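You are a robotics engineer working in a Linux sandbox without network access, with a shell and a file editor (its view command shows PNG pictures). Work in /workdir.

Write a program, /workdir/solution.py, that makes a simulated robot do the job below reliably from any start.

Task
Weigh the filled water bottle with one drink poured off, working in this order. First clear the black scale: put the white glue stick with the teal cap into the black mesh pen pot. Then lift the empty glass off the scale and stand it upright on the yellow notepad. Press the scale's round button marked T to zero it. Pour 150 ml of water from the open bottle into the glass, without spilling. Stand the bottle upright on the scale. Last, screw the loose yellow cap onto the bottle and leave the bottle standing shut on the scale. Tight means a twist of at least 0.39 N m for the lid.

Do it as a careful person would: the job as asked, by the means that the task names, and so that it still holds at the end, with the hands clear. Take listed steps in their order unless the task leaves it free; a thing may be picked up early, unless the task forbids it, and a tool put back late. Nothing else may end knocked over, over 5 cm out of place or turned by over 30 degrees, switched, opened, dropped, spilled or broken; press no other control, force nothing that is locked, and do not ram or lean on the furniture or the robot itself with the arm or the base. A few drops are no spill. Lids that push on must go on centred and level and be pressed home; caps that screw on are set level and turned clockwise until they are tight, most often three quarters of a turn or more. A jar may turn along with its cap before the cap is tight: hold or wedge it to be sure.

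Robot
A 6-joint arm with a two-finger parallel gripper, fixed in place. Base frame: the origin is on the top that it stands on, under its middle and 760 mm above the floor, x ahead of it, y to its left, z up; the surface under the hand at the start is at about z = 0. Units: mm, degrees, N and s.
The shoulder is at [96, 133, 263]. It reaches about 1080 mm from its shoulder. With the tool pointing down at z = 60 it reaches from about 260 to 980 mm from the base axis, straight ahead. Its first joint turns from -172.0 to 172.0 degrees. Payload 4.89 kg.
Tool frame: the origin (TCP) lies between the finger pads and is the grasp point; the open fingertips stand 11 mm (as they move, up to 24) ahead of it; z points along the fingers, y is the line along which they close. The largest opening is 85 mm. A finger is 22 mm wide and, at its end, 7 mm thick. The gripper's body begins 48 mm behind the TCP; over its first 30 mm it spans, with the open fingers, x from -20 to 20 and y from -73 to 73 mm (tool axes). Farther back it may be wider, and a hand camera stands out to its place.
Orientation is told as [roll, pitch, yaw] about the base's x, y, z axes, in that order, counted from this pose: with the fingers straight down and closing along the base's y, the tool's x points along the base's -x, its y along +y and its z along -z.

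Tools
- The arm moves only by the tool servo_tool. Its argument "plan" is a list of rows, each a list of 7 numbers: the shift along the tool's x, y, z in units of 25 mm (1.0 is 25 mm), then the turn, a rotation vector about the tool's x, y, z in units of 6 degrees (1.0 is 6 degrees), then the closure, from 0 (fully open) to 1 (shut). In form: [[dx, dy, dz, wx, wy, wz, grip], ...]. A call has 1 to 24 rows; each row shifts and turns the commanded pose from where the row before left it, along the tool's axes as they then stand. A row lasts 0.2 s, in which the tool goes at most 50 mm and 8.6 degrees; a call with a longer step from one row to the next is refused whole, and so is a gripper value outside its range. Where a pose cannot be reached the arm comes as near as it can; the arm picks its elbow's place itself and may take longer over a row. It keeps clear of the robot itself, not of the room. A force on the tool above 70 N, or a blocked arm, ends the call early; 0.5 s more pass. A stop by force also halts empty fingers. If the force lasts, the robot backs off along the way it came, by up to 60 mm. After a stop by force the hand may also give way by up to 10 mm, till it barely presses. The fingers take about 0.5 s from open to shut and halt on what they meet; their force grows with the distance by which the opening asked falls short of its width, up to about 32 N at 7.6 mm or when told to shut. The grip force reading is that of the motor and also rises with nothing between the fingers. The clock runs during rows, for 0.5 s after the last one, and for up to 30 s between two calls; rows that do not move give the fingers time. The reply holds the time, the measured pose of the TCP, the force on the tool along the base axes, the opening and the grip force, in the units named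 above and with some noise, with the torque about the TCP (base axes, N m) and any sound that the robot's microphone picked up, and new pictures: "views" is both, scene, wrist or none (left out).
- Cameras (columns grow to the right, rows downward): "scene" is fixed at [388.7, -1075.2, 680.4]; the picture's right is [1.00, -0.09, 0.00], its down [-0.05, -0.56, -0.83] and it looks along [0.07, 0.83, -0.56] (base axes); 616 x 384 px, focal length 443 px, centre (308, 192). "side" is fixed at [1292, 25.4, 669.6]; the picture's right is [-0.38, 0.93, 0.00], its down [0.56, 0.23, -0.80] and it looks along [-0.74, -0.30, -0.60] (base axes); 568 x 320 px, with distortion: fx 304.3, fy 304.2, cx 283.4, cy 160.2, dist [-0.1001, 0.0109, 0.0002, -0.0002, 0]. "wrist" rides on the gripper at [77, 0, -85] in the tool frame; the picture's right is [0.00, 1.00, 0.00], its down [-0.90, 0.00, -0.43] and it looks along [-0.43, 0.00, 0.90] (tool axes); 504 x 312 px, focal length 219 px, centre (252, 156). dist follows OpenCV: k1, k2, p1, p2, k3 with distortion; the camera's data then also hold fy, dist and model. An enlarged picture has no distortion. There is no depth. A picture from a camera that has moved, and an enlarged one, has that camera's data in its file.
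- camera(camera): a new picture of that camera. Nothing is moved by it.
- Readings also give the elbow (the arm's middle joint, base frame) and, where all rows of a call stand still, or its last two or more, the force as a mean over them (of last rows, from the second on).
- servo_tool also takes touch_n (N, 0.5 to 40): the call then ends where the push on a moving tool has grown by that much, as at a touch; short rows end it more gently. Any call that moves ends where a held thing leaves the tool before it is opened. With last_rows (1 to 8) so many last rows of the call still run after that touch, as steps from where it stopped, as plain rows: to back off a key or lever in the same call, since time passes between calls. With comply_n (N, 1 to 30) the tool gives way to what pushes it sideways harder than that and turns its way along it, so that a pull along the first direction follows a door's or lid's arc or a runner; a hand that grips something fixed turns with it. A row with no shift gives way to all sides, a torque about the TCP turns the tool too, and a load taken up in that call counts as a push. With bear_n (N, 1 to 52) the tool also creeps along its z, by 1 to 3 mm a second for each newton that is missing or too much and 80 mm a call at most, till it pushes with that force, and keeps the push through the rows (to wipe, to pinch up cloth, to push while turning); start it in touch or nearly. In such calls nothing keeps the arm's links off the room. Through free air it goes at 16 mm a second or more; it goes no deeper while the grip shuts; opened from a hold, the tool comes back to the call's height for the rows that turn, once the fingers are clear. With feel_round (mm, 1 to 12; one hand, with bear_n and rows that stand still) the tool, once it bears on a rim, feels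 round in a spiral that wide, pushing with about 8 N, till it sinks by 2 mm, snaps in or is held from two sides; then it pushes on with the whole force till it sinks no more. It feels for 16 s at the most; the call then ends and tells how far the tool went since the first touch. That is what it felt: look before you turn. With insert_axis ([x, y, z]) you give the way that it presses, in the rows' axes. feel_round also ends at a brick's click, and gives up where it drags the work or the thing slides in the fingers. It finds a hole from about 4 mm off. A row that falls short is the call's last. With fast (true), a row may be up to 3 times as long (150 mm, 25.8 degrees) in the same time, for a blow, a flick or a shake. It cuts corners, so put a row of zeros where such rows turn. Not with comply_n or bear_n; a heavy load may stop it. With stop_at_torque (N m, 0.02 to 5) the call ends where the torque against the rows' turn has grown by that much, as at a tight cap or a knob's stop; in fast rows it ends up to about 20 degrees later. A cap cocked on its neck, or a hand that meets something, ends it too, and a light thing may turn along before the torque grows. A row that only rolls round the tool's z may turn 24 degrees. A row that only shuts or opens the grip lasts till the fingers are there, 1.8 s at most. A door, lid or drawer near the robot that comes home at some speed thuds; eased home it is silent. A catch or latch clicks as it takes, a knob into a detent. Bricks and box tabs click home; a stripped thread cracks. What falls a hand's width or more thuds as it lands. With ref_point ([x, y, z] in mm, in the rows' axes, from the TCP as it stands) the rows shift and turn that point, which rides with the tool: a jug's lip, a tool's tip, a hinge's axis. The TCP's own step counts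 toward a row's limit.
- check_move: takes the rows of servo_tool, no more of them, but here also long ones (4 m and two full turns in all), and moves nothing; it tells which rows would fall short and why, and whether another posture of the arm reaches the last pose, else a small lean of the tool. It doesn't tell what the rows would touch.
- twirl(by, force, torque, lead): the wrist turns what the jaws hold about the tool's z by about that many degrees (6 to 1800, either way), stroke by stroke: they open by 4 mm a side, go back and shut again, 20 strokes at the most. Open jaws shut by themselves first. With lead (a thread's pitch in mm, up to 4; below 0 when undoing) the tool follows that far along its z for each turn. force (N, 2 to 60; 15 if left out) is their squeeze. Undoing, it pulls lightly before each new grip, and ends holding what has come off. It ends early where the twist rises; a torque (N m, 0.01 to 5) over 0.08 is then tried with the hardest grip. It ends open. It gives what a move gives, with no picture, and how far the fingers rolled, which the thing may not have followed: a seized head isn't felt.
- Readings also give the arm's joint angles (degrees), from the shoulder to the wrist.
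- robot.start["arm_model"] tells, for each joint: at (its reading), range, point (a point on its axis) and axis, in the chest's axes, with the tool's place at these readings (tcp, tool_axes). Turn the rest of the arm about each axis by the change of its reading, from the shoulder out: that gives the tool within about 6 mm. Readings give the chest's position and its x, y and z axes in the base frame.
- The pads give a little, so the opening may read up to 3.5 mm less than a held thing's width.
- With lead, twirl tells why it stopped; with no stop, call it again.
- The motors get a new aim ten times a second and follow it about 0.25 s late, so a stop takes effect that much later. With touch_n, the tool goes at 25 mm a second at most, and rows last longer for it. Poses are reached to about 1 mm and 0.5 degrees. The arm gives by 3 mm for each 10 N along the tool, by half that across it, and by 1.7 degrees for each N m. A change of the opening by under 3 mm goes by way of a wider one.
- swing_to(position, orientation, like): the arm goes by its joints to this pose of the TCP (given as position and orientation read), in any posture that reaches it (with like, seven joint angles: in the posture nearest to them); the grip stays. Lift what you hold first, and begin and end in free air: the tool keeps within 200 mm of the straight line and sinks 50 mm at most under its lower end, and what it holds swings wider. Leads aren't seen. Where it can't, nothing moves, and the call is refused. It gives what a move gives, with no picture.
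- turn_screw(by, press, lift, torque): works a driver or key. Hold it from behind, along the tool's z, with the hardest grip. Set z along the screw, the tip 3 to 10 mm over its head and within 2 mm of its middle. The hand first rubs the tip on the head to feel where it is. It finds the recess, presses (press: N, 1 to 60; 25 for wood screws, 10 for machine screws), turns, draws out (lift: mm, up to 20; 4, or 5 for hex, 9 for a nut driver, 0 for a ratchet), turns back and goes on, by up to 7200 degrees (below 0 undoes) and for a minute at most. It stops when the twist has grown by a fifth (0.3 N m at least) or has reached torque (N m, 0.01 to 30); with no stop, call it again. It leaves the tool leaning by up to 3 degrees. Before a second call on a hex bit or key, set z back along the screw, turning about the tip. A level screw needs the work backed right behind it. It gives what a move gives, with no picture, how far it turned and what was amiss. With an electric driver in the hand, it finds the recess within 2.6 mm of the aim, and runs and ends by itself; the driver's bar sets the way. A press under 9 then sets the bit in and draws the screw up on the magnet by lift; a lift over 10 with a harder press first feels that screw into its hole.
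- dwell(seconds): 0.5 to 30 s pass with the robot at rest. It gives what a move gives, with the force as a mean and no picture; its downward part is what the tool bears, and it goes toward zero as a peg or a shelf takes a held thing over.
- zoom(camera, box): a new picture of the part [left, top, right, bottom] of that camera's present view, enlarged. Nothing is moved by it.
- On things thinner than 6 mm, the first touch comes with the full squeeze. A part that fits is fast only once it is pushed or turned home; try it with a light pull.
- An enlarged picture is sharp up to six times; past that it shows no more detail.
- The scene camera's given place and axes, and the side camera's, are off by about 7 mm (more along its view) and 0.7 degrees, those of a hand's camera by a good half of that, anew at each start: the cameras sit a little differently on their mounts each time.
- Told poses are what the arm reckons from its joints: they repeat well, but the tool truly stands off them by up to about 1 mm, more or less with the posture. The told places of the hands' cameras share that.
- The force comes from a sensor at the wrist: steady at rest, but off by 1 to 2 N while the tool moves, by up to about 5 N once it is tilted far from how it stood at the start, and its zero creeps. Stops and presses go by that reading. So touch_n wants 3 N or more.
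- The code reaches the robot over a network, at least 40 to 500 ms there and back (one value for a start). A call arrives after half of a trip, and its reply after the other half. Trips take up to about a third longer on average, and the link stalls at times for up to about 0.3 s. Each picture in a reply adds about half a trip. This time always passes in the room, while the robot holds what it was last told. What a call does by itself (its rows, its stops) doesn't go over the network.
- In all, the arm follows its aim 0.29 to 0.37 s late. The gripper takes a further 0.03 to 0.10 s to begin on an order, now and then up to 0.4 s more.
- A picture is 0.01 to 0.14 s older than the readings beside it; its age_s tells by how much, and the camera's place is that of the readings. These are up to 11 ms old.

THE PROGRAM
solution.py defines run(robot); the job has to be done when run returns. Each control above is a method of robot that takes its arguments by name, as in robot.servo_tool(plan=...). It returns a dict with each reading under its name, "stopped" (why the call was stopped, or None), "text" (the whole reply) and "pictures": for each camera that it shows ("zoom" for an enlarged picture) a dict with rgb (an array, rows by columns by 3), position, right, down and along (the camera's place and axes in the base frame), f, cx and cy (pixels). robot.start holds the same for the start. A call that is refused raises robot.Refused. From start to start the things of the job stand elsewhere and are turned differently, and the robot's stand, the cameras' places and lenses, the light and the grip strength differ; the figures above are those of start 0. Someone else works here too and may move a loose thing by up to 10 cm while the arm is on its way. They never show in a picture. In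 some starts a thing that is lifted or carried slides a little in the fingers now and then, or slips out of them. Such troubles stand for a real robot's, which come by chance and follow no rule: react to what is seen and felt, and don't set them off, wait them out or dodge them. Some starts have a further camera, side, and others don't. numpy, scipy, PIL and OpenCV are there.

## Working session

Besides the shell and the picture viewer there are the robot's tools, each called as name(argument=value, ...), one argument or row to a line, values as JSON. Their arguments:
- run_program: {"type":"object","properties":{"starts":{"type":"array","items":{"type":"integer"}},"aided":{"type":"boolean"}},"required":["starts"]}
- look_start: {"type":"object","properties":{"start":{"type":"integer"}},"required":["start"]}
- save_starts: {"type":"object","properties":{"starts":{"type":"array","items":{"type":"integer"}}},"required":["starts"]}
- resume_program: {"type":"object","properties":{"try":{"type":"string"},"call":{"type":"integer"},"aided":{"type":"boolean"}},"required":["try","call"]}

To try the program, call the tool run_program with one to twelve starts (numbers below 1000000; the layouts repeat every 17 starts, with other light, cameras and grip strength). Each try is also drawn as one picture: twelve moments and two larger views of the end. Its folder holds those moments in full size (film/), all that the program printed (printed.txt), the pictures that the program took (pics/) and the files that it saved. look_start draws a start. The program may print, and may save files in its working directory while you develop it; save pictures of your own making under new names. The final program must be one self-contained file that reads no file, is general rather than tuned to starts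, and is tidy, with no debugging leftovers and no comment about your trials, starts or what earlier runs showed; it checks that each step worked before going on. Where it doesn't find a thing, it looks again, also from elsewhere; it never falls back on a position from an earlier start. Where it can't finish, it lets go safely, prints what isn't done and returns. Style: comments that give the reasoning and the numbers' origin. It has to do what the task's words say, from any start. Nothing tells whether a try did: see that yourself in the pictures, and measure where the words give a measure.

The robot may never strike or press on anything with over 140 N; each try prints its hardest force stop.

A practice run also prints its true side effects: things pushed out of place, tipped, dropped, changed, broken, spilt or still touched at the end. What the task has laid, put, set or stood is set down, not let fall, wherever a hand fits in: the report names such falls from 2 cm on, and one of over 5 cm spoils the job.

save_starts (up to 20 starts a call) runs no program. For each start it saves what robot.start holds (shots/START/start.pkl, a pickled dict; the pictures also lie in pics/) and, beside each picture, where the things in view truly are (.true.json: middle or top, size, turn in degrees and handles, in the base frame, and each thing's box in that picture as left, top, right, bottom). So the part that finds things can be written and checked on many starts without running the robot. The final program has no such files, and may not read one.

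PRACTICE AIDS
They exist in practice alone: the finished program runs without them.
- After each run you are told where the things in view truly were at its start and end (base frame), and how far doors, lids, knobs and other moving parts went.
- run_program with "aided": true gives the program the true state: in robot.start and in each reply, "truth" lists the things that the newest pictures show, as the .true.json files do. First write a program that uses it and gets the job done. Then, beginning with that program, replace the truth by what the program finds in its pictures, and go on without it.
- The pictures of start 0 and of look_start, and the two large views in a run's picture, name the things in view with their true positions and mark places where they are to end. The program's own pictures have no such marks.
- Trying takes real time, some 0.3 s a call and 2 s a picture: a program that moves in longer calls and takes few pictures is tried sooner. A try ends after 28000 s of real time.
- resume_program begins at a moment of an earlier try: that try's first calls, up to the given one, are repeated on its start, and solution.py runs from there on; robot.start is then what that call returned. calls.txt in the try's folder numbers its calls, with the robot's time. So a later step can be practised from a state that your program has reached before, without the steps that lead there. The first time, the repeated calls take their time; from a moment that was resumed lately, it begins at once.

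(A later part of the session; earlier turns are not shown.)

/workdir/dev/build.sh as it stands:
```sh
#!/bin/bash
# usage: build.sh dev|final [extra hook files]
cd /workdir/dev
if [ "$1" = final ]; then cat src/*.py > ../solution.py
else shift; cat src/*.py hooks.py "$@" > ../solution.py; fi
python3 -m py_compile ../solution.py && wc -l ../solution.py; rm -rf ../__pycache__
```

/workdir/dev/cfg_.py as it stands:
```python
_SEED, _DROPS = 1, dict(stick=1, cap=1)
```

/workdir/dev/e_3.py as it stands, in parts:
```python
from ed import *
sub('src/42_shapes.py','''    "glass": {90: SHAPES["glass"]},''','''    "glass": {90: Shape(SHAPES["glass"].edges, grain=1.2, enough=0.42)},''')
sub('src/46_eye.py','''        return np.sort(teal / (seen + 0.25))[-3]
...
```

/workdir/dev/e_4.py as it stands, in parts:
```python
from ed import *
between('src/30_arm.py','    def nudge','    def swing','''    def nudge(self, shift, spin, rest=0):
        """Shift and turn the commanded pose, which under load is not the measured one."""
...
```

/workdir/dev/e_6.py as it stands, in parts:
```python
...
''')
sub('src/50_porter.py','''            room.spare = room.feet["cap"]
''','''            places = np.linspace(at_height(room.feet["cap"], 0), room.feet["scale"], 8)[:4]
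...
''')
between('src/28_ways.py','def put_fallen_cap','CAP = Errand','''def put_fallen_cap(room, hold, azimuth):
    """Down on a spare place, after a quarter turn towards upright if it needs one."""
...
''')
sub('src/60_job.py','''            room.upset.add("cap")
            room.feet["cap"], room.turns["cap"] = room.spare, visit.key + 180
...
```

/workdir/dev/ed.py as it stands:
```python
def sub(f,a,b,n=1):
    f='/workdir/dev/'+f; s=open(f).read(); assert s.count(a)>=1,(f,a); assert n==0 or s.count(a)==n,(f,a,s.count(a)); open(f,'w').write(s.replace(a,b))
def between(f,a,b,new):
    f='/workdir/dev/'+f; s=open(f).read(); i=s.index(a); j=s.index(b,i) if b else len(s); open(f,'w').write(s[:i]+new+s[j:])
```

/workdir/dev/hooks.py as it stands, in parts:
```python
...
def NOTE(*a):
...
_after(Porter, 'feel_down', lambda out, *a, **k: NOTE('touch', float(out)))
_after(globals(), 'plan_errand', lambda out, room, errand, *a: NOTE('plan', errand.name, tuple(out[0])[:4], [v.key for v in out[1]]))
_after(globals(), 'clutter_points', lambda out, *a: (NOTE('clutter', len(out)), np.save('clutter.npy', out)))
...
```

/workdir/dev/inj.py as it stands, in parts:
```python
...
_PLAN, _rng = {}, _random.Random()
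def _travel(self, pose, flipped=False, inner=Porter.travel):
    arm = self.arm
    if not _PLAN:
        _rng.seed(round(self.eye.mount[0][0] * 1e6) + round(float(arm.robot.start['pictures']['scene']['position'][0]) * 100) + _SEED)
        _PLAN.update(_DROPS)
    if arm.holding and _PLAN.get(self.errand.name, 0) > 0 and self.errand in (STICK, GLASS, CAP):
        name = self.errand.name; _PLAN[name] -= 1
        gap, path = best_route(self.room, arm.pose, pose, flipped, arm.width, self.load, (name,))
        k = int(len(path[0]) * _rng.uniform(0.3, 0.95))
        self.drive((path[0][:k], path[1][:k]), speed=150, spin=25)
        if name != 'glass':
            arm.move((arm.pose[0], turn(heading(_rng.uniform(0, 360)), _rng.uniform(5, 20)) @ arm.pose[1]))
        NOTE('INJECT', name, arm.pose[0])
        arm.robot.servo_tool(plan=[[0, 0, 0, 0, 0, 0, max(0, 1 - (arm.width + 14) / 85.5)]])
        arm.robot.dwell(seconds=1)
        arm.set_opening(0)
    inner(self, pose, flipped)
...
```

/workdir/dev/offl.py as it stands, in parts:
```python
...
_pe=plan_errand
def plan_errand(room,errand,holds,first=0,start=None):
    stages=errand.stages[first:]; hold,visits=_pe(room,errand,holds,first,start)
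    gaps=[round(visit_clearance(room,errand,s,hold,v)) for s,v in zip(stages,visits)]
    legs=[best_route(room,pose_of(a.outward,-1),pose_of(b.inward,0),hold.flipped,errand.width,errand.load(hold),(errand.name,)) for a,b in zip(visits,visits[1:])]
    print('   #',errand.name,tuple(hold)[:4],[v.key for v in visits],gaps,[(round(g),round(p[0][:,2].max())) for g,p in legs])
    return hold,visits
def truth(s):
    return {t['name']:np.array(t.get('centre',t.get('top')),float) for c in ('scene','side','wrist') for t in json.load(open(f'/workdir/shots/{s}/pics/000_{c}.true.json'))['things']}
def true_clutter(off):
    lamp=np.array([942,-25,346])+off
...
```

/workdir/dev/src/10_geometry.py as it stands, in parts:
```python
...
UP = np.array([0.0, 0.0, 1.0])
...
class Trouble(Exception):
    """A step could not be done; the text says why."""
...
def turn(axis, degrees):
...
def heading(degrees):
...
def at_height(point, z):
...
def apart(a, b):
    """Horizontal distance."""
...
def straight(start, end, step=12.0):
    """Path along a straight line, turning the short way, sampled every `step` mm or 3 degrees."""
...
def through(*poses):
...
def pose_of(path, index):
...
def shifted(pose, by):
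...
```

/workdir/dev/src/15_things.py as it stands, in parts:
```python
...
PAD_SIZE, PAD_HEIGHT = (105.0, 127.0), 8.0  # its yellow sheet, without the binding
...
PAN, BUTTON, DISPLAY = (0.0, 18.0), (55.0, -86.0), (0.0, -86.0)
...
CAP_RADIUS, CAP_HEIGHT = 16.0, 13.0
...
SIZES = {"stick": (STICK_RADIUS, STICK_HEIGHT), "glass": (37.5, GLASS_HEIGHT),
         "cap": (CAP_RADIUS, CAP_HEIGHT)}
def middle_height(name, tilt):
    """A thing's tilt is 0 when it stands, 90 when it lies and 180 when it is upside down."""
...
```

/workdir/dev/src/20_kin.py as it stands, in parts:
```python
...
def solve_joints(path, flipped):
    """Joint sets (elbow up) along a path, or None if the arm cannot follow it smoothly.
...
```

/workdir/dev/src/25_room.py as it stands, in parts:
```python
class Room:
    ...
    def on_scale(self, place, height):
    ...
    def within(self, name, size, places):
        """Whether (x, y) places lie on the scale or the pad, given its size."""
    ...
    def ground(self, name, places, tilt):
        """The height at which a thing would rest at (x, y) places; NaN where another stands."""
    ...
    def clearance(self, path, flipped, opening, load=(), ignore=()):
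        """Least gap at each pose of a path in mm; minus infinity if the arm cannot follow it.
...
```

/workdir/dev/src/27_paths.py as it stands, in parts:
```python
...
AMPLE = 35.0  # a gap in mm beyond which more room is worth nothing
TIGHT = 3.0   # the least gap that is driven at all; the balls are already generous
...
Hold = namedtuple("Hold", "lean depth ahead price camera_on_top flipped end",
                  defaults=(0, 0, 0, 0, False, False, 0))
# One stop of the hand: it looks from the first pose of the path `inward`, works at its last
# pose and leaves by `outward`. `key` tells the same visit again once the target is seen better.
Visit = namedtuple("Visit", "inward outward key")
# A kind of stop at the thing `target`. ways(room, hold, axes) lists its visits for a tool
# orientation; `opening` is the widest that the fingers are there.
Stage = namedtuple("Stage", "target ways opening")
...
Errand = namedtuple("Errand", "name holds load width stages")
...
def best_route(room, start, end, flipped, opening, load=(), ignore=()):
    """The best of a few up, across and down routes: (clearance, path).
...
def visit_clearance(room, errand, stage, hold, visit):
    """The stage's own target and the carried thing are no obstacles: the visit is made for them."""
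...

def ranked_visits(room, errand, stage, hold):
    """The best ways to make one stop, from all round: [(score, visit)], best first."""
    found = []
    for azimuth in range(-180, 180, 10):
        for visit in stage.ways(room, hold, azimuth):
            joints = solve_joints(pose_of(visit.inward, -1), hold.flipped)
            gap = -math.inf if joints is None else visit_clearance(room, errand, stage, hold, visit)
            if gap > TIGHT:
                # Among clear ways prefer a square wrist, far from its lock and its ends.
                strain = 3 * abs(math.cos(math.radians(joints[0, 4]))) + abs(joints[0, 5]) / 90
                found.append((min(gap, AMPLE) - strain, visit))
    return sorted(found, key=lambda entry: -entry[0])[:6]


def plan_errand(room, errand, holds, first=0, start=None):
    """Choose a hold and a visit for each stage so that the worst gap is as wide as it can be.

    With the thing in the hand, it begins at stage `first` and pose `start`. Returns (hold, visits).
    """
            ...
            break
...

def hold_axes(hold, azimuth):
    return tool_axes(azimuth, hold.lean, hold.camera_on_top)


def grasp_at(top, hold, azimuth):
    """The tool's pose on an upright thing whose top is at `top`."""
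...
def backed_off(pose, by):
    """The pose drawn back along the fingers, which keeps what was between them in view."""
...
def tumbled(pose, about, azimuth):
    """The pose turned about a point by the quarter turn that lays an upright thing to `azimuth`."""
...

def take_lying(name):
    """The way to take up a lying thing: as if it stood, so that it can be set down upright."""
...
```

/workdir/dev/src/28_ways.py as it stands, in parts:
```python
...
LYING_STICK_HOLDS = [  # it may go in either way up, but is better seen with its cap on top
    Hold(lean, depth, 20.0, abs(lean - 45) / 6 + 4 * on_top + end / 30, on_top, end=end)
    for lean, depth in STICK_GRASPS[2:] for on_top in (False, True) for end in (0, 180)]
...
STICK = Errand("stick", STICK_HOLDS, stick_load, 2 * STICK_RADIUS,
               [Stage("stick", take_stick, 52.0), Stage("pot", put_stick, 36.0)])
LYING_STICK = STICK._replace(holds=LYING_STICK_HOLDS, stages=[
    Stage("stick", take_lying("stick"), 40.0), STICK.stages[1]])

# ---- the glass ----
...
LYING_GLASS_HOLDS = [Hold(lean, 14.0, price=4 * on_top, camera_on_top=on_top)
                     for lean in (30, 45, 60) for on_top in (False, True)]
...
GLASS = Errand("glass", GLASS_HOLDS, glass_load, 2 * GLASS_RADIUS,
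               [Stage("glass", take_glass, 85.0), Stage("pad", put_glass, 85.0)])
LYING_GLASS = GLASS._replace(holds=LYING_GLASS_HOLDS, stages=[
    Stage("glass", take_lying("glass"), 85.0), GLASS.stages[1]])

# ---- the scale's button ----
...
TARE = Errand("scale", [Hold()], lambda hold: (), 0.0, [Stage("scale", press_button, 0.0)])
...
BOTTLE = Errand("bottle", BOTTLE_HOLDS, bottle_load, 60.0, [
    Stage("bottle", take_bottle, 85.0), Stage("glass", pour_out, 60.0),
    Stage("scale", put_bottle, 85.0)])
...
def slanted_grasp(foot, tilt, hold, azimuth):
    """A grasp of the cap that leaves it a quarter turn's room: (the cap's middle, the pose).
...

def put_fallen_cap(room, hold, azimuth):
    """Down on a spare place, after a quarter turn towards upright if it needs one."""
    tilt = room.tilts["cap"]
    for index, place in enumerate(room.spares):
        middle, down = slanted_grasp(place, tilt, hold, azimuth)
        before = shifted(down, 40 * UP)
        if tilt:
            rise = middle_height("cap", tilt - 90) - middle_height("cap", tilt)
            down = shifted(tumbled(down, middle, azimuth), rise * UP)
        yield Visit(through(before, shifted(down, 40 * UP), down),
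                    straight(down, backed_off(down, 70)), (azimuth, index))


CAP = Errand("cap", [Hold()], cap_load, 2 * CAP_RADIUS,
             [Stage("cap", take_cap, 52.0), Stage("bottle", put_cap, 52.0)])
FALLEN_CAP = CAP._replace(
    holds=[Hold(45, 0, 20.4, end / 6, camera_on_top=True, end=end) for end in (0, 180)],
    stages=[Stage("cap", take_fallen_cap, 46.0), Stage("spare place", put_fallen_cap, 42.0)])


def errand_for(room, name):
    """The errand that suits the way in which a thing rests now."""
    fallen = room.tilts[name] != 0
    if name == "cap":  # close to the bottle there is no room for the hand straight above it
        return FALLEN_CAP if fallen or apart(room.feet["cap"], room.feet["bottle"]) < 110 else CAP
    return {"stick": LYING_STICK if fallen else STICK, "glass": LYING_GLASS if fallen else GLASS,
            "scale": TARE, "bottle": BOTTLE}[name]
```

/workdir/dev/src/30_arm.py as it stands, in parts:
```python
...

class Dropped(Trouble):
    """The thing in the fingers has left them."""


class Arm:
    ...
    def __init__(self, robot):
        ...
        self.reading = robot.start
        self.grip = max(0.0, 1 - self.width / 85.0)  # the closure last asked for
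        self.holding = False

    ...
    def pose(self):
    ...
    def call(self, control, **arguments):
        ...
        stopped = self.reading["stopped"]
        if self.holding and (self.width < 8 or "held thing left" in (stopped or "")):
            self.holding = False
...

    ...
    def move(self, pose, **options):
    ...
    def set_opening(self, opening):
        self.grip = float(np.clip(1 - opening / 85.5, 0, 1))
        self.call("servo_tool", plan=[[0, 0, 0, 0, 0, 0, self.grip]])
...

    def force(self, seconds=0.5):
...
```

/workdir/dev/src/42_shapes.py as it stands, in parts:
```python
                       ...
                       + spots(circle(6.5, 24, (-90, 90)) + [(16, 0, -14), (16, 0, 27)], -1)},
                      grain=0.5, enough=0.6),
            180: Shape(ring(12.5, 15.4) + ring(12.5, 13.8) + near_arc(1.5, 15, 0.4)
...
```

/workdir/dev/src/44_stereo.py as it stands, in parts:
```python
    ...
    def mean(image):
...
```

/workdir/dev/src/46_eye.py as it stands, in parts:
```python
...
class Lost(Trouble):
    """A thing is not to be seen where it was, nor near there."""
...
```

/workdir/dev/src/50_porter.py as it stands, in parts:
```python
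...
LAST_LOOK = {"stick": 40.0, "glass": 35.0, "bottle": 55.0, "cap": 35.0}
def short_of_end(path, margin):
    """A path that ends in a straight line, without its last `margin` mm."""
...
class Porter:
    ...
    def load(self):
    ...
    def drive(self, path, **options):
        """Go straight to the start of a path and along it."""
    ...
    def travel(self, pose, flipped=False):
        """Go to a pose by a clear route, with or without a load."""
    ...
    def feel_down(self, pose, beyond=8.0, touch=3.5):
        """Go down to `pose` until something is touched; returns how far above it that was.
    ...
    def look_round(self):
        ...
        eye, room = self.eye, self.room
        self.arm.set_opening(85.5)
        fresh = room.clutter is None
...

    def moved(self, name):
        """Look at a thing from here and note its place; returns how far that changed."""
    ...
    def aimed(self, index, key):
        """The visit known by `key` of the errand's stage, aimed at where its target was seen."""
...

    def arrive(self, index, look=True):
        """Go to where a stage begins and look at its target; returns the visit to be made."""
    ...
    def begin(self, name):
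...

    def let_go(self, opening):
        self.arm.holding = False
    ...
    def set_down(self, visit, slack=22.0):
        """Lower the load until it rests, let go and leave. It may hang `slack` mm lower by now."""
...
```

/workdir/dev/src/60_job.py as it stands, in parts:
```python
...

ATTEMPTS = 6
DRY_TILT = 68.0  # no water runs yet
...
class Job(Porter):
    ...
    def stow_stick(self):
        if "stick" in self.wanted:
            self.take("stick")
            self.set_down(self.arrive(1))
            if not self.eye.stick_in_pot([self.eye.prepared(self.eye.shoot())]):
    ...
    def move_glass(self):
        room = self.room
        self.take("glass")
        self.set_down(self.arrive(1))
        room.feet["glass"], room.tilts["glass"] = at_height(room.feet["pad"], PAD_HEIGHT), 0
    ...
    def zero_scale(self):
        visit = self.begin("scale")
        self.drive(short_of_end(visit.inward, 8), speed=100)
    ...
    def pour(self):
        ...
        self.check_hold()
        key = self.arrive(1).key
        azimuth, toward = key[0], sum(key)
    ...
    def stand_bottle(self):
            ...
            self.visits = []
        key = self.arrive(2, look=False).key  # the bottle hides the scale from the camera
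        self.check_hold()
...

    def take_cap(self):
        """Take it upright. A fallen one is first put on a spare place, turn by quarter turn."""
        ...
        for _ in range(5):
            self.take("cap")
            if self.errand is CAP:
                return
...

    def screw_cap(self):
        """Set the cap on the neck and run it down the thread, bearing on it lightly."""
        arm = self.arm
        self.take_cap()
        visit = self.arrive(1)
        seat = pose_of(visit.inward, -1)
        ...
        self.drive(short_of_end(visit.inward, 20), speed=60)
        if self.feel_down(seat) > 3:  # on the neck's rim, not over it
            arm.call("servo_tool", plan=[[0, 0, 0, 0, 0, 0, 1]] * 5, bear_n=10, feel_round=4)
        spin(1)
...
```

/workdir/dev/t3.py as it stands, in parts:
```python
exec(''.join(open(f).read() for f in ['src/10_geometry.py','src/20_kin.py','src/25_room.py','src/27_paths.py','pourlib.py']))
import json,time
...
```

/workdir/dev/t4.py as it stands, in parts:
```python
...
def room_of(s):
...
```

```bash
cd /workdir/dev; rm -rf src_old5; cp -r src src_old5; python3 - <<'E'
from ed import *
f='src/27_paths.py'
sub(f,'''# pose and leaves by `outward`. `key` tells the same visit again once the target is seen better.
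Visit = namedtuple("Visit", "inward outward key")''','''# pose and leaves by `outward`. `key` tells the same visit again once the target is seen better.
# A load that is put down only to be taken up anew is left as `rest`: (foot, bearing, tilt).
Visit = namedtuple("Visit", "inward outward key rest", defaults=(None,))''')
sub(f,"# A kind of stop at the thing `target`. ways(room, hold, axes) lists its visits for a tool\n# orientation; `opening` is the widest that the fingers are there.",
"# A kind of stop at the thing `target`. ways(room, hold, azimuth) lists its visits from one side;\n# `opening` is the widest that the fingers are there.")
between(f,'def ranked_visits(','def hold_axes(','''def clear_visits(room, errand, stage, hold):
    """The ways to make one stop, from all round: [(score, joints at work, visit)]."""
    found = []
    for azimuth in range(-180, 180, 10):
        for visit in stage.ways(room, hold, azimuth):
            joints = solve_joints(visit.inward, hold.flipped)
            gap = -math.inf if joints is None else visit_clearance(room, errand, stage, hold, visit)
            if gap > TIGHT:
                # Among clear ways prefer a square wrist, far from its lock and its ends.
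                strain = 3 * abs(math.cos(math.radians(joints[-1, 4]))) + abs(joints[-1, 5]) / 90
                found.append((min(gap, AMPLE) - strain, joints[0], visit))
    return found


def rated(combination):
    """Visits in a row: (their worst score, a factor for the way between them, the visits).

    Turning the load needlessly takes time; half a turn of any joint costs 15 % of the score.
    """
    scores, joints, visits = zip(*combination)
    turning = np.abs(np.diff(joints, axis=0)).max(axis=1).sum()
    return 0.9 * min(scores) + 0.1 * sum(scores) / len(scores), 1 - turning / 1200, list(visits)


def plan_errand(room, errand, holds, first=0, start=None):
    """Choose a hold and a visit for each stage so that the worst gap is as wide as it can be.

    With the thing in the hand, it begins at stage `first` and pose `start`.
    Returns (errand, hold, visits), or None if there is no clear way.
    """
    best_score, best = -math.inf, None
    for hold in sorted(holds, key=lambda h: h.price):
        if best_score >= AMPLE - 6 - hold.price:
            break
        options, legs = [], {}
        for stage in errand.stages[first:]:
            options.append(clear_visits(room, errand, stage, hold) if all(options) else [])
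        ranked = sorted(map(rated, itertools.product(*options)), key=lambda r: -r[0] * r[1])
        for score, factor, visits in ranked[:60]:
            for index, visit in enumerate(visits):
                leave = pose_of(visits[index - 1].outward, -1) if index else start
                if leave is not None and score * factor - hold.price > best_score + 1:
                    leg = (index, visits[index - 1].key if index else None, visit.key)
                    if leg not in legs:
                        legs[leg] = best_route(room, leave, pose_of(visit.inward, 0), hold.flipped,
                                               errand.width, errand.load(hold), (errand.name,))[0]
                    score = min(score, legs[leg] if legs[leg] > TIGHT else -math.inf)
            if score * factor - hold.price > best_score + 1:
                best_score, best = score * factor - hold.price, (errand, hold, visits)
    return best


''')
between(f,'def take_lying(',None,'''def can_reach(room, name, grasp, opening):
    """Whether a thing that is put down for this grasp can be taken up again with room to spare."""
    path = straight(backed_off(grasp, 100), grasp)
    return room.clearance(path, False, opening, (), (name,)).min() > 2 * TIGHT


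def lying_grasp(name, foot, top_bearing, hold):
    """A lying thing is held as if it stood, so that it can be set down upright."""
    radius, length = SIZES[name]
    middle, azimuth = foot + radius * UP, top_bearing + hold.end
    return tumbled(grasp_at(middle + length / 2 * UP, hold, azimuth), middle, azimuth)


def lying_errands(standing, holds, opening):
    """Errands for a thing that has fallen over: straight to its place, or else onto the pad.

    The first needs a grasp near one end, which may be out of reach or blocked. For the second
    any grasp will do, and it lays the thing so that the first can be done from there.
    """
    name, length = standing.name, SIZES[standing.name][1]

    def take(lift):
        def ways(room, hold, key):
            if key == 0:
                grasp = lying_grasp(name, room.feet[name], room.turns[name], hold)
                yield Visit(straight(backed_off(grasp, 85), grasp),
                            straight(grasp, shifted(grasp, lift * UP)), key)
        return Stage(name, ways, opening)

    def lay(room, hold, azimuth):
        foot = at_height(room.feet["pad"], PAD_HEIGHT)
        if can_reach(room, name, lying_grasp(name, foot, azimuth, holds[0]), opening):
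            down = lying_grasp(name, foot, azimuth, hold)
            yield Visit(straight(shifted(down, 45 * UP), down),
                        straight(down, backed_off(down, 70)), azimuth, (foot, azimuth, 90))

    across = [holds[0]._replace(lean=lean, depth=share * length, price=(90 - lean) / 6,
                                camera_on_top=on_top, end=end)
              for lean in (90, 70, 50) for share in (0.5, 0.3, 0.7)
              for on_top in (False, True) for end in (0, 180)]
    return [standing._replace(holds=holds, stages=[take(length + 50), standing.stages[1]]),
            standing._replace(holds=across, stages=[take(45), Stage("pad", lay, opening)])]


''')
f='src/28_ways.py'
sub(f,'''LYING_STICK = STICK._replace(holds=LYING_STICK_HOLDS, stages=[
    Stage("stick", take_lying("stick"), 40.0), STICK.stages[1]])
''','')
sub(f,'''LYING_GLASS = GLASS._replace(holds=LYING_GLASS_HOLDS, stages=[
    Stage("glass", take_lying("glass"), 85.0), GLASS.stages[1]])
''','')
between(f,'def put_fallen_cap(',None,'''def put_fallen_cap(room, hold, azimuth):
    """Down on a spare place, after a quarter turn towards upright if it needs one."""
    tilt = room.tilts["cap"]
    after = {0: 0, 90: hold.end, 180: 90}[tilt]
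    for index, place in enumerate(room.spares):
        if after and not can_reach(room, "cap", slanted_grasp(place, after, hold, azimuth)[1], 46):
            continue
        middle, down = slanted_grasp(place, tilt, hold, azimuth)
        before = shifted(down, 40 * UP)
        rise = middle_height("cap", after) - middle_height("cap", tilt)
        down = shifted(tumbled(down, middle, azimuth), rise * UP) if tilt else down
        yield Visit(through(before, shifted(down, 40 * UP), down),
                    straight(down, backed_off(down, 70)), (azimuth, index),
                    (place, azimuth + 180, after))


CAP = Errand("cap", [Hold()], cap_load, 2 * CAP_RADIUS,
             [Stage("cap", take_cap, 52.0), Stage("bottle", put_cap, 52.0)])
FALLEN_CAP = CAP._replace(
    holds=[Hold(45, 0, 20.4, end / 6, camera_on_top=True, end=end) for end in (0, 180)],
    stages=[Stage("cap", take_fallen_cap, 46.0), Stage("spare place", put_fallen_cap, 42.0)])

# For each thing the errands to try, in this order, while it stands and once it has fallen over.
# An upright cap may be too close to the bottle for a hand straight above it.
ERRANDS = {"stick": ([STICK], lying_errands(STICK, LYING_STICK_HOLDS, 40.0)),
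           "glass": ([GLASS], lying_errands(GLASS, LYING_GLASS_HOLDS, 85.0)),
           "scale": ([TARE], []), "bottle": ([BOTTLE], []), "cap": ([CAP, FALLEN_CAP], [FALLEN_CAP])}


''')
f='src/50_porter.py'
between(f,'    def arrive(','    def let_go(','''    def plan(self, name, index):
        """Plan the rest of the errand in hand, or a whole one that suits how the thing rests."""
        arm, room = self.arm, self.room
        if arm.holding:
            plans = [plan_errand(room, self.errand, [self.hold], index, arm.pose)]
        else:
            plans = (plan_errand(room, errand, errand.holds)
                     for errand in ERRANDS[name][room.tilts[name] != 0])
        plan = next(filter(None, plans), None)
        if plan is None:
            raise Trouble(f"there is no clear way to handle the {name}")
        self.errand, self.hold, self.visits = plan

    def arrive(self, name, index, look=True):
        """Go to where a stage begins and look at its target; returns the visit to be made."""
        for _ in range(4):
            if index == 0 or not self.visits:
                self.plan(name, index)
            stage = self.errand.stages[index]
            if index == 0:
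                self.arm.set_opening(stage.opening)
            self.travel(pose_of(self.visits[0].inward, 0), self.hold.flipped)
            if not look or self.moved(stage.target) < 12:
                return self.aimed(index, self.visits.pop(0).key)
            self.visits = []  # it has been moved, so another side may now be the clear one
        raise Lost(f"the {stage.target} does not stay where it is seen")

    def grasp(self, name):
        arm, visit = self.arm, self.arrive(name, 0)
        self.drive(short_of_end(visit.inward, LAST_LOOK[name]), speed=100)
        if self.moved(name) > 8:
            raise Lost(f"the {name} was moved while the hand came near")
        visit = self.aimed(0, visit.key)
        grasp = pose_of(visit.inward, -1)
        arm.move(pose_of(short_of_end(visit.inward, LAST_LOOK[name] - 3), -1), speed=25)
        if arm.move(grasp, speed=25, touch_n=5):
            if math.dist(arm.pose[0], grasp[0]) > 14:
                raise Trouble(f"the fingers met something on their way to the {name}")
            arm.move(backed_off(arm.pose, 4), speed=25)  # it lies on something, a little higher
            visit = visit._replace(outward=shifted(visit.outward, arm.pose[0] - grasp[0]))
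        if abs(arm.set_opening(0) - self.errand.width) > 5:
            raise Trouble(f"the fingers did not close on the {name}")
        if name in ("stick", "cap"):  # about 14 N; the full squeeze would fling them if they slid
            arm.set_opening(arm.width - 2.5)
        arm.holding, self.origin = True, visit
        self.room.upset.discard(name)
        self.drive(visit.outward, speed=50, spin=25)

    def take(self, name):
        """Take a thing so that it can go to its place. A fallen one may need several grasps."""
        room = self.room
        for _ in range(5):
            self.grasp(name)
            if self.visits[0].rest is None:
                return
            visit = self.arrive(name, 1, look=False)
            self.set_down(visit)
            room.upset.add(name)
            room.feet[name], room.turns[name], room.tilts[name] = visit.rest
        raise Trouble(f"the {name} does not come upright")

''')
f='src/60_job.py'
sub(f,'''            self.take("stick")
            self.set_down(self.arrive(1))''','''            self.take("stick")
            self.set_down(self.arrive("stick", 1))''')
sub(f,'''        self.take("glass")
        self.set_down(self.arrive(1))''','''        self.take("glass")
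        self.set_down(self.arrive("glass", 1))''')
sub(f,'self.begin("scale")','self.arrive("scale", 0)')
sub(f,'key = self.arrive(1).key','key = self.arrive("bottle", 1).key')
sub(f,'key = self.arrive(2, look=False).key  # the bottle hides the scale from the camera','key = self.arrive("bottle", 2, look=False).key  # it hides the scale from the camera')
between(f,'    def take_cap(','    def screw_cap(','')
sub(f,'''        self.take_cap()
        visit = self.arrive(1)''','''        self.take("cap")
        visit = self.arrive("cap", 1)''')
sub(f,'''        if self.feel_down(seat) > 3:  # on the neck's rim, not over it
''','''        height = self.feel_down(seat)
        arm.set_opening(0)
        if height > 3:  # on the neck's rim, not over it
''')
sub(f,'ATTEMPTS = 6','ATTEMPTS = 10')
f='src/30_arm.py'
sub(f,'''        if self.holding and (self.width < 8 or "held thing left" in (stopped or "")):''','''        empty = self.width < max(OPEN * (1 - self.grip) + 1.2, 8)  # they have closed as far as asked
        if self.holding and (empty or "held thing left" in (stopped or "")):''')
sub(f,'max(0.0, 1 - self.width / 85.0)','max(0.0, 1 - self.width / OPEN)')
sub(f,'1 - opening / 85.5','1 - opening / OPEN')
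sub(f,'''class Dropped(Trouble):''','''OPEN = 85.5  # the opening that a closure of 0 stands for


class Dropped(Trouble):''')
sub('src/50_porter.py','self.arm.set_opening(85.5)','self.arm.set_opening(OPEN)')
sub('src/42_shapes.py','''                      grain=0.5, enough=0.6),''','''                      grain=0.5, enough=0.8),''')
# tools
sub('hooks.py',"lambda out, room, errand, *a: NOTE('plan', errand.name, tuple(out[0])[:4], [v.key for v in out[1]]))","lambda out, room, errand, *a: NOTE('plan', errand.name, *([tuple(out[1])[:7], [v.key for v in out[2]], out[2][-1].rest] if out else ['none'])))")
between('offl.py','def plan_errand','def truth','''def plan_errand(room,errand,holds,first=0,start=None):
    stages=errand.stages[first:]; out=_pe(room,errand,holds,first,start)
    if out is None: raise Trouble('no way')
    _,hold,visits=out
    gaps=[round(visit_clearance(room,errand,s,hold,v)) for s,v in zip(stages,visits)]
    legs=[best_route(room,pose_of(a.outward,-1),pose_of(b.inward,0),hold.flipped,errand.width,errand.load(hold),(errand.name,)) for a,b in zip(visits,visits[1:])]
    print('   #',errand.name,tuple(hold)[:3],int(hold.camera_on_top),int(hold.flipped),hold.end,[v.key for v in visits],gaps,[(round(g),round(p[0][:,2].max())) for g,p in legs])
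    return hold,visits
''')
E
cat t4.py; grep -h 'w 2[45]\.' ../runs/022*/log.txt | grep ' sv  1 ' | awk '{print $(NF-1)}' | tr '\n' ' '
```

```text
exec(open('offl.py').read())
import sys
def room_of(s):
    T=truth(s); off=T['kitchen scale pan']-[650,-347,18]
    room=Room(); room.clutter=true_clutter(off); room.turns['scale']=0; room.turns['pad']=0
    room.feet=dict(bottle=at_height(T['water bottle'],0),pot=at_height(T['empty pen pot'],0),glass=at_height(T['tumbler'],18),stick=at_height(T['glue stick'],18),cap=np.array([280,-340,0])+off,pad=at_height(T['small notepad'],0),scale=np.array([650,-365,0])+off)
    return room
if __name__=='__main__':
  for s in range(17):
    room=room_of(s); F=room.feet; print(s); t=time.time()
    try:
        plan_errand(room,STICK,STICK.holds); del F['stick']
        plan_errand(room,GLASS,GLASS.holds); F['glass']=at_height(F['pad'],8)
        plan_errand(room,TARE,TARE.holds)
        plan_errand(room,BOTTLE,BOTTLE.holds); F['bottle']=room.on_scale(PAN,18)
        plan_errand(room,CAP,CAP.holds)
    except Trouble as e: print('TROUBLE',e)
    print('   t',round(time.time()-t,1))
24.9 24.9 24.8 24.8 24.3 24.3 24.8 24.8 24.8 24.8 24.4 24.8 
```

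```bash
cd /workdir/dev; cat > t8.py <<'E'
exec(open('t4.py').read().split("if __name__")[0])
import io,contextlib
rng=np.random.default_rng(int(sys.argv[2]) if len(sys.argv)>2 else 0)
name=sys.argv[1]; ok=0;n=0;steps=[];T=[]
def solve(room,name):
    log=[]
    for k in range(5):
        for e in ERRANDS[name][room.tilts[name]!=0]:
            out=_pe(room,e,e.holds)
            if out: break
        else: return None,log
        _,h,v=out; log.append((h.lean,round(h.depth),int(h.camera_on_top),h.end,[x.key for x in v]))
        if v[-1].rest is None: return k+1,log
        room.feet[name],room.turns[name],room.tilts[name]=v[-1].rest
    return None,log
for s in range(17):
  for k in range(3):
    room=room_of(s); F=room.feet; room.tilts={k:0 for k in F}
    places = np.linspace(at_height(room.feet["cap"], 0), room.feet["scale"], 8)[:4]
    room.spares = places[~room.within("pad", np.add(PAD_SIZE, 70), places[:, :2])]
    if name!='stick': del F['stick']
    if name=='cap': F['glass']=at_height(F['pad'],8); F['bottle']=room.on_scale(PAN,18)
    a,b=F[name],F[dict(stick='pot',glass='pad',cap='bottle')[name]]
    while True:
        p=a+(b-a)*rng.uniform()+rng.normal(0,50,3); p[2]=0; az=rng.uniform(-180,180)
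        r,l=SIZES[name]; P=np.array([p+heading(az)*t*(l/2-min(r,l/2)*.5) for t in (-1,0,1)])
        g=room.ground(name,P[:,:2],90)
        if p[1]>-480 and np.ptp(g)==0 and room.gaps(P+(g[0]+r)*UP,r,(name,)).min()>0: break
    F[name]=at_height(p,g[0]); room.turns[name]=az; room.tilts[name]=90 if name!='cap' else (0,90,180)[k]
    t=time.time(); n+=1; desc=(s,np.round(F[name]).tolist(),round(az),room.tilts[name],'near',{k:round(apart(v,p)) for k,v in F.items() if k!=name and apart(v,p)<150})
    r,log=solve(room,name); T.append(time.time()-t)
    if r: ok+=1; steps.append(r)
    if not r or ('-v' in sys.argv and r>1): print('OK ' if r else 'BAD',*desc,log)
print(name,ok,'of',n,np.bincount(steps),'time',round(np.mean(T),1),round(max(T),1))
E
(python3 t4.py > t4.out 2>&1 &) ; python3 t8.py stick 0 -v; cat t4.out
```

```text
OK  1 [663.0, -424.0, 18.0] -51 90 near {'glass': 107, 'scale': 60} [(90, 29, 0, 0, [0, -100]), (45, 4, 0, 0, [0, -70])]
BAD 2 [974.0, -213.0, 0.0] 120 90 near {'pot': 109} []
BAD 4 [937.0, -427.0, 0.0] 84 90 near {'pot': 141} []
OK  7 [786.0, -479.0, 0.0] 26 90 near {} [(70, 48, 0, 180, [0, 120]), (45, 4, 1, 0, [0, 20])]
BAD 8 [735.0, -257.0, 0.0] -27 90 near {'glass': 127, 'scale': 137} []
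OK  9 [738.0, -320.0, 0.0] 4 90 near {'scale': 138} [(70, 48, 0, 0, [0, -90]), (45, 4, 0, 0, [0, 0])]
BAD 11 [756.0, -360.0, 0.0] 90 90 near {'pot': 92, 'glass': 142, 'pad': 141, 'scale': 106} []
OK  11 [783.0, -305.0, 0.0] -121 90 near {'pot': 131, 'pad': 103, 'scale': 146} [(90, 48, 0, 180, [0, 110]), (45, 4, 0, 0, [0, 20])]
OK  12 [793.0, -416.0, 0.0] 149 90 near {'pot': 110} [(90, 29, 1, 0, [0, -150]), (55, 2, 0, 0, [0, -70])]
BAD 13 [1007.0, -346.0, 0.0] 47 90 near {'pot': 57} []
OK  15 [534.0, -446.0, 0.0] -52 90 near {'scale': 142} [(50, 48, 0, 0, [0, -140]), (45, 4, 0, 0, [0, -70])]
BAD 16 [744.0, -400.0, 0.0] -45 90 near {'pot': 55, 'scale': 148} []
stick 45 of 51 [ 0 39  6] time 0.2 0.9
```

```bash
cd /workdir/dev; sleep 45; cat t4.out | cut -c1-130 | awk '/^[0-9]/{printf "\n%s:", $1; next} {sub(/^ *#? */,""); printf " | %s", $0}' | sed 's/scale[^|]*|//' | cut -c1-330; echo; python3 t8.py glass; python3 t8.py cap 0 -v | cut -c1-250 | tail -22
```

```text
0: | stick (15, 10, 11.5) 0 0 0 [-40, -30] [93, 102] [(33, 260)] | glass (0, 14.0, 0) 0 0 0 [-40, -20] [141, 80] [(35, 161)] |  bottle (70, 95.0, 0) 1 1 0 [-110, (-30, 90), -40] [54, 60, 87] [(35, 183), (35, 183)] | cap (0, 0, 0) 0 0 0 [20, 110] [58, 142] [(35, 320)] | t 1.1
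1: | stick (30, 10, 11.5) 0 0 0 [60, 20] [36, 121] [(32, 234)] | glass (15, 14.0, 0) 0 0 0 [-40, 10] [80, 39] [(35, 161)] |  bottle (70, 95.0, 0) 1 1 0 [-80, (-10, 90), -30] [37, 68, 91] [(35, 183), (35, 183)] | cap (0, 0, 0) 0 0 0 [20, 110] [58, 142] [(35, 320)] | t 1.5
2: | stick (15, 10, 11.5) 0 0 0 [-60, -20] [36, 145] [(33, 260)] | glass (0, 14.0, 0) 0 0 0 [-50, -30] [92, 60] [(35, 161)] |  bottle (70, 95.0, 0) 1 1 0 [-90, (-60, 90), -70] [32, 76, 80] [(35, 183), (35, 183)] | cap (0, 0, 0) 0 0 0 [20, 110] [40, 136] [(35, 320)] | t 0.9
3: | stick (30, 10, 11.5) 0 0 0 [-80, -30] [32, 115] [(26, 260)] | glass (15, 14.0, 0) 0 0 0 [-40, 10] [139, 39] [(35, 161)] |  bottle (70, 95.0, 0) 1 1 0 [-110, (-20, 90), -40] [57, 83, 87] [(35, 183), (35, 183)] | cap (0, 0, 0) 0 0 0 [20, 110] [58, 142] [(35, 320)] | t 1.9
4: | stick (55, 2, 11.5) 1 0 0 [70, -10] [37, 64] [(35, 239)] | glass (15, 14.0, 0) 0 0 0 [-40, 10] [139, 39] [(35, 161)] |  bottle (70, 95.0, 0) 1 0 0 [100, (80, -90), 80] [44, 83, 111] [(35, 200), (35, 183)] | cap (0, 0, 0) 0 0 0 [30, 120] [62, 142] [(35, 320)] | t 1.7
5: | stick (45, 4, 11.5) 1 0 0 [30, 20] [38, 42] [(35, 238)] | glass (15, 14.0, 0) 0 0 0 [40, 40] [41, 41] [(35, 161)] |  bottle (70, 95.0, 0) 1 1 0 [-70, (-10, 90), -30] [36, 83, 86] [(35, 183), (35, 183)] | cap (0, 0, 0) 0 0 0 [20, 110] [42, 130] [(35, 320)] | t 1.5
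6: | stick (0, 10, 11.5) 0 0 0 [-40, -40] [64, 133] [(33, 260)] | glass (15, 14.0, 0) 0 0 0 [-70, 0] [38, 35] [(35, 161)] |  bottle (70, 95.0, 0) 1 1 0 [-80, (-40, 90), -60] [32, 79, 105] [(35, 200), (35, 183)] | cap (0, 0, 0) 0 0 0 [20, 110] [58, 142] [(35, 320)] | t 1.7
7: | stick (15, 10, 11.5) 0 0 0 [-10, -30] [24, 144] [(18, 235)] | glass (15, 14.0, 0) 0 0 0 [-70, 0] [38, 35] [(35, 161)] |  bottle (70, 95.0, 0) 1 1 0 [-80, (-20, 90), -40] [39, 52, 87] [(35, 183), (35, 183)] | cap (0, 0, 0) 0 0 0 [20, 110] [58, 142] [(35, 320)] | t 2.4
8: | stick (0, 10, 11.5) 0 0 0 [-50, -40] [46, 103] [(33, 260)] | glass (15, 14.0, 0) 0 0 0 [-40, -30] [77, 61] [(35, 260)] |  bottle (70, 95.0, 0) 1 1 0 [-70, (-10, -90), -10] [93, 42, 81] [(33, 260), (35, 260)] | cap (0, 0, 0) 0 0 0 [20, 110] [58, 142] [(35, 320)] | t 1.4
9: | stick (45, 4, 11.5) 1 0 0 [40, 10] [38, 52] [(35, 238)] | glass (15, 14.0, 0) 0 0 0 [110, 100] [35, 40] [(35, 161)] |  bottle (70, 95.0, 0) 1 0 0 [90, (90, -90), 90] [90, 83, 111] [(35, 183), (35, 183)] | cap (0, 0, 0) 0 0 0 [20, 110] [42, 130] [(35, 320)] | t 1.3
10: | stick (0, 10, 11.5) 0 0 0 [-40, -30] [43, 120] [(33, 260)] | glass (15, 14.0, 0) 0 0 0 [-40, 20] [51, 41] [(35, 260)] |  bottle (80, 95.0, 0) 1 1 0 [-80, (-50, 90), -70] [23, 30, 61] [(29, 200), (35, 183)] | cap (0, 0, 0) 0 0 0 [20, 110] [42, 130] [(35, 320)] | t 3.5
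11: | stick (0, 10, 11.5) 0 0 0 [10, -30] [37, 99] [(33, 260)] | glass (0, 14.0, 0) 0 0 0 [-50, -30] [79, 41] [(35, 260)] |  bottle (70, 95.0, 0) 1 1 0 [-90, (-30, -90), -60] [82, 53, 105] [(35, 183), (35, 183)] | cap (0, 0, 0) 0 0 0 [20, 110] [58, 142] [(35, 320)] | t 1.1
12: | stick (15, 10, 11.5) 0 0 0 [-10, -40] [36, 141] [(33, 260)] | glass (15, 14.0, 0) 0 0 0 [-40, 10] [49, 39] [(35, 161)] |  bottle (70, 95.0, 0) 1 1 0 [-70, (-10, 90), -30] [78, 46, 91] [(35, 183), (35, 183)] | cap (0, 0, 0) 0 0 0 [20, 110] [58, 142] [(35, 320)] | t 1.4
13: | stick (15, 10, 11.5) 0 0 0 [-60, -50] [47, 135] [(33, 260)] | glass (15, 14.0, 0) 0 0 0 [-40, 10] [131, 39] [(35, 161)] |  bottle (70, 95.0, 0) 1 1 0 [-100, (-20, 90), -40] [74, 63, 87] [(35, 183), (35, 183)] | cap (0, 0, 0) 0 0 0 [20, 110] [58, 142] [(35, 320)] | t 1.9
14: | stick (30, 10, 11.5) 0 0 0 [-50, -20] [37, 121] [(35, 234)] | glass (15, 14.0, 0) 0 0 0 [-40, 10] [49, 39] [(35, 161)] |  bottle (70, 95.0, 0) 1 1 0 [-70, (-10, 90), -30] [52, 83, 86] [(35, 183), (35, 183)] | cap (0, 0, 0) 0 0 0 [20, 110] [42, 130] [(35, 320)] | t 1.5
15: | stick (0, 10, 11.5) 0 0 0 [20, 0] [37, 67] [(29, 260)] | glass (15, 14.0, 0) 0 0 0 [-20, 20] [62, 41] [(35, 260)] |  bottle (70, 95.0, 0) 1 1 0 [-80, (-50, 90), -80] [30, 60, 34] [(35, 260), (35, 183)] | cap (0, 0, 0) 0 0 0 [20, 110] [58, 142] [(35, 320)] | t 3.2
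16: | stick (0, 10, 11.5) 0 0 0 [-30, -40] [35, 100] [(33, 260)] | glass (15, 14.0, 0) 0 0 0 [-30, 20] [42, 41] [(35, 260)] |  bottle (70, 95.0, 0) 1 1 0 [-90, (-50, 90), -80] [61, 57, 41] [(35, 183), (35, 183)] | cap (0, 0, 0) 0 0 0 [20, 110] [40, 136] [(35, 320)] | t 3.1

BAD 0 [687.0, -398.0, 18.0] -28 90 near {'scale': 50} [(90, 46, 0, 0, [0, 80]), (90, 46, 0, 0, [0, 80]), (90, 46, 0, 0, [0, 80]), (90, 46, 0, 0, [0, 80]), (90, 46, 0, 0, [0, 80])]
BAD 8 [891.0, -342.0, 0.0] 130 90 near {'pot': 82, 'pad': 85} []
glass 49 of 51 [ 0 38  7  4] time 0.3 1.4
OK  6 [504.0, -382.0, 0.0] -156 180 near {'bottle': 150, 'scale': 147} [(45, 0, 1, 0, [60, (70, 1)]), (45, 0, 1, 0, [0, (70, 1)]), (0, 0, 0, 0, [30, 110])]
OK  7 [363.0, -380.0, 0.0] 31 90 near {} [(45, 0, 1, 0, [0, (70, 1)]), (0, 0, 0, 0, [30, 110])]
OK  7 [434.0, -396.0, 0.0] -31 180 near {} [(45, 0, 1, 0, [-80, (-80, 3)]), (45, 0, 1, 0, [0, (-80, 3)]), (0, 0, 0, 0, [60, 110])]
BAD 8 [561.0, -327.0, 0.0] 148 90 near {'bottle': 91, 'scale': 97} []
OK  8 [312.0, -358.0, 0.0] -176 180 near {} [(45, 0, 1, 0, [60, (70, 1)]), (45, 0, 1, 0, [0, (70, 1)]), (0, 0, 0, 0, [30, 110])]
BAD 9 [579.0, -371.0, 18.0] -43 90 near {'bottle': 77, 'scale': 60} []
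OK  9 [269.0, -267.0, 0.0] -69 180 near {} [(45, 0, 1, 0, [80, (60, 3)]), (45, 0, 1, 0, [0, (60, 3)]), (0, 0, 0, 0, [50, 110])]
OK  10 [644.0, -244.0, 18.0] 112 90 near {'bottle': 69, 'pot': 113, 'scale': 84} [(45, 0, 1, 0, [0, (-100, 3)]), (0, 0, 0, 0, [50, 110])]
OK  10 [508.0, -302.0, 0.0] 130 180 near {'bottle': 92, 'scale': 93} [(45, 0, 1, 0, [0, (60, 3)]), (45, 0, 1, 0, [0, (60, 3)]), (0, 0, 0, 0, [50, 110])]
OK  11 [405.0, -317.0, 0.0] -110 90 near {} [(45, 0, 1, 0, [0, (70, 1)]), (0, 0, 0, 0, [30, 110])]
OK  11 [451.0, -441.0, 0.0] 26 180 near {} [(45, 0, 1, 0, [-80, (-80, 3)]), (45, 0, 1, 0, [0, (-80, 3)]), (0, 0, 0, 0, [60, 110])]
OK  12 [379.0, -374.0, 0.0] 37 90 near {} [(45, 0, 1, 0, [0, (70, 1)]), (0, 0, 0, 0, [30, 110])]
OK  12 [608.0, -318.0, 18.0] -154 180 near {'bottle': 51, 'scale': 63} [(45, 0, 1, 0, [-30, (30, 3)]), (45, 0, 1, 0, [0, (70, 1)]), (0, 0, 0, 0, [30, 110])]
BAD 13 [504.0, -277.0, 0.0] 3 90 near {} []
OK  13 [522.0, -381.0, 0.0] 111 180 near {'bottle': 132, 'scale': 129} [(45, 0, 1, 0, [60, (70, 1)]), (45, 0, 1, 0, [0, (70, 1)]), (0, 0, 0, 0, [30, 110])]
OK  14 [351.0, -229.0, 0.0] 149 90 near {} [(45, 0, 1, 180, [0, (60, 3)]), (45, 0, 1, 0, [50, (60, 3)]), (45, 0, 1, 0, [0, (60, 3)]), (0, 0, 0, 0, [50, 110])]
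OK  14 [342.0, -280.0, 0.0] 178 180 near {} [(45, 0, 1, 0, [60, (60, 3)]), (45, 0, 1, 0, [0, (60, 3)]), (0, 0, 0, 0, [50, 110])]
OK  15 [582.0, -302.0, 18.0] 107 90 near {'bottle': 81, 'scale': 92} [(45, 0, 1, 0, [0, (-80, 3)]), (0, 0, 0, 0, [60, 110])]
OK  15 [481.0, -377.0, 0.0] -139 180 near {} [(45, 0, 1, 0, [60, (70, 1)]), (45, 0, 1, 0, [0, (70, 1)]), (0, 0, 0, 0, [30, 110])]
OK  16 [544.0, -348.0, 18.0] 149 90 near {'bottle': 56, 'scale': 59} [(45, 0, 1, 0, [0, (-30, 3)]), (0, 0, 0, 0, [60, 110])]
OK  16 [477.0, -321.0, 0.0] 96 180 near {'bottle': 125, 'scale': 130} [(45, 0, 1, 0, [60, (60, 3)]), (45, 0, 1, 0, [0, (60, 3)]), (0, 0, 0, 0, [60, 110])]
cap 46 of 51 [ 0 17  9 17  3] time 0.3 1.0
```

```bash
cd /workdir/dev; python3 - <<'E'
from ed import *
f='src/27_paths.py'
sub(f,'''def can_reach(room, name, grasp, opening):
    """Whether a thing that is put down for this grasp can be taken up again with room to spare."""
    path = straight(backed_off(grasp, 100), grasp)
    return room.clearance(path, False, opening, (), (name,)).min() > 2 * TIGHT''','''def can_reach(room, name, grasp, opening):
    """Whether a thing that is put down for this grasp can be taken up again with room to spare."""
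    path = through(backed_off(grasp, 100), grasp, shifted(grasp, (SIZES[name][1] + 50) * UP))
    return room.clearance(path, False, opening, (), (name,)).min() > 2 * TIGHT''')
E
python3 t8.py glass 0 -v | cut -c1-200;  python3 t8.py glass 1 | cut -c1-200; python3 t8.py stick 1 | cut -c1-200;
```

```text
OK  0 [687.0, -398.0, 18.0] -28 90 near {'scale': 50} [(90, 46, 0, 0, [0, -120]), (45, 14, 0, 0, [0, -50])]
OK  1 [783.0, -203.0, 0.0] 9 90 near {'pad': 115} [(70, 46, 0, 0, [0, -100]), (30, 14, 0, 0, [0, 20])]
OK  2 [770.0, -254.0, 8.0] -39 90 near {'pad': 38} [(90, 46, 0, 0, [0, -120]), (30, 14, 0, 0, [0, -60])]
OK  4 [831.0, -245.0, 0.0] -14 90 near {} [(70, 46, 0, 180, [0, 130]), (45, 14, 1, 0, [0, 40])]
OK  5 [776.0, -227.0, 0.0] 84 90 near {} [(70, 46, 0, 180, [0, 130]), (45, 14, 1, 0, [0, 60])]
OK  7 [705.0, -296.0, 18.0] -31 90 near {'scale': 88} [(70, 46, 0, 0, [0, -100]), (45, 14, 0, 0, [0, 10])]
OK  7 [637.0, -386.0, 18.0] -176 90 near {'scale': 25} [(70, 46, 0, 180, [0, 130]), (45, 14, 1, 0, [0, 40])]
BAD 8 [891.0, -342.0, 0.0] 130 90 near {'pot': 82, 'pad': 85} []
OK  10 [711.0, -106.0, 0.0] 3 90 near {'pad': 116} [(70, 46, 0, 180, [0, 130]), (45, 14, 1, 0, [0, 40])]
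OK  12 [755.0, -70.0, 0.0] -27 90 near {'pad': 137} [(70, 28, 0, 180, [0, 120]), (45, 14, 0, 0, [0, 30])]
OK  15 [696.0, -281.0, 18.0] 4 90 near {'pot': 144, 'scale': 96} [(70, 46, 0, 180, [0, 120]), (45, 14, 0, 0, [0, 30])]
OK  15 [667.0, -379.0, 18.0] 20 90 near {'pot': 143, 'scale': 22} [(70, 28, 1, 180, [0, 120]), (45, 14, 0, 0, [0, 30])]
OK  15 [753.0, -165.0, 0.0] 27 90 near {'pad': 126} [(70, 46, 0, 180, [0, 120]), (45, 14, 0, 0, [0, 30])]
glass 50 of 51 [ 0 38 12] time 0.2 1.3
BAD 15 [799.0, -452.0, 0.0] -8 90 near {'pot': 84} []
glass 50 of 51 [ 0 34 16] time 0.3 1.2
BAD 0 [750.0, -365.0, 0.0] -86 90 near {'glass': 87, 'scale': 100} []
BAD 1 [849.0, -463.0, 0.0] -111 90 near {'pot': 107} []
BAD 2 [880.0, -290.0, 0.0] -86 90 near {'pot': 61, 'pad': 86} []
BAD 3 [762.0, -355.0, 0.0] -92 90 near {'glass': 140, 'scale': 113} []
BAD 6 [768.0, -455.0, 0.0] 84 90 near {'pot': 68, 'scale': 149} []
BAD 7 [755.0, -419.0, 0.0] 107 90 near {'scale': 118} []
BAD 8 [633.0, -416.0, 18.0] -132 90 near {'bottle': 135, 'glass': 89, 'scale': 54} []
BAD 8 [774.0, -453.0, 0.0] 154 90 near {'pot': 84} []
BAD 10 [641.0, -299.0, 18.0] 22 90 near {'pot': 106, 'glass': 107, 'scale': 44} []
BAD 10 [653.0, -310.0, 18.0] -130 90 near {'pot': 96, 'glass': 112, 'scale': 53} []
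BAD 11 [783.0, -362.0, 0.0] 160 90 near {'pot': 77, 'pad': 118, 'scale': 133} []
BAD 16 [700.0, -341.0, 0.0] -103 90 near {'pot': 75, 'glass': 128, 'scale': 102} []
stick 39 of 51 [ 0 34  5] time 0.2 0.9
```

```bash
cd /workdir/dev; python3 - <<'E'
from ed import *
sub('inj.py','''        NOTE('INJECT',''','''        else:
            for _ in range(40):
                to = (arm.pose[0] - 25 * UP, turn(heading(_rng.uniform(0, 360)), _rng.uniform(35, 50)) @ arm.pose[1])
                if self.room.clearance(straight(arm.pose, to), False, 85, self.load, (name,)).min() > 10:
                    arm.move(to); break
        NOTE('INJECT',''')
sub('inj.py','''        arm.set_opening(0)
''','''        arm.set_opening(0) if name == 'glass' else arm.robot.servo_tool(plan=[[0, 0, 0, 0, 0, 0, arm.grip]]); arm.force()
''')
open('cfg_.py','w').write("_SEED, _DROPS = 2, dict(glass=1, stick=1)\n")
E
./build.sh dev cfg_.py inj.py
```

```text
2023 ../solution.py
```

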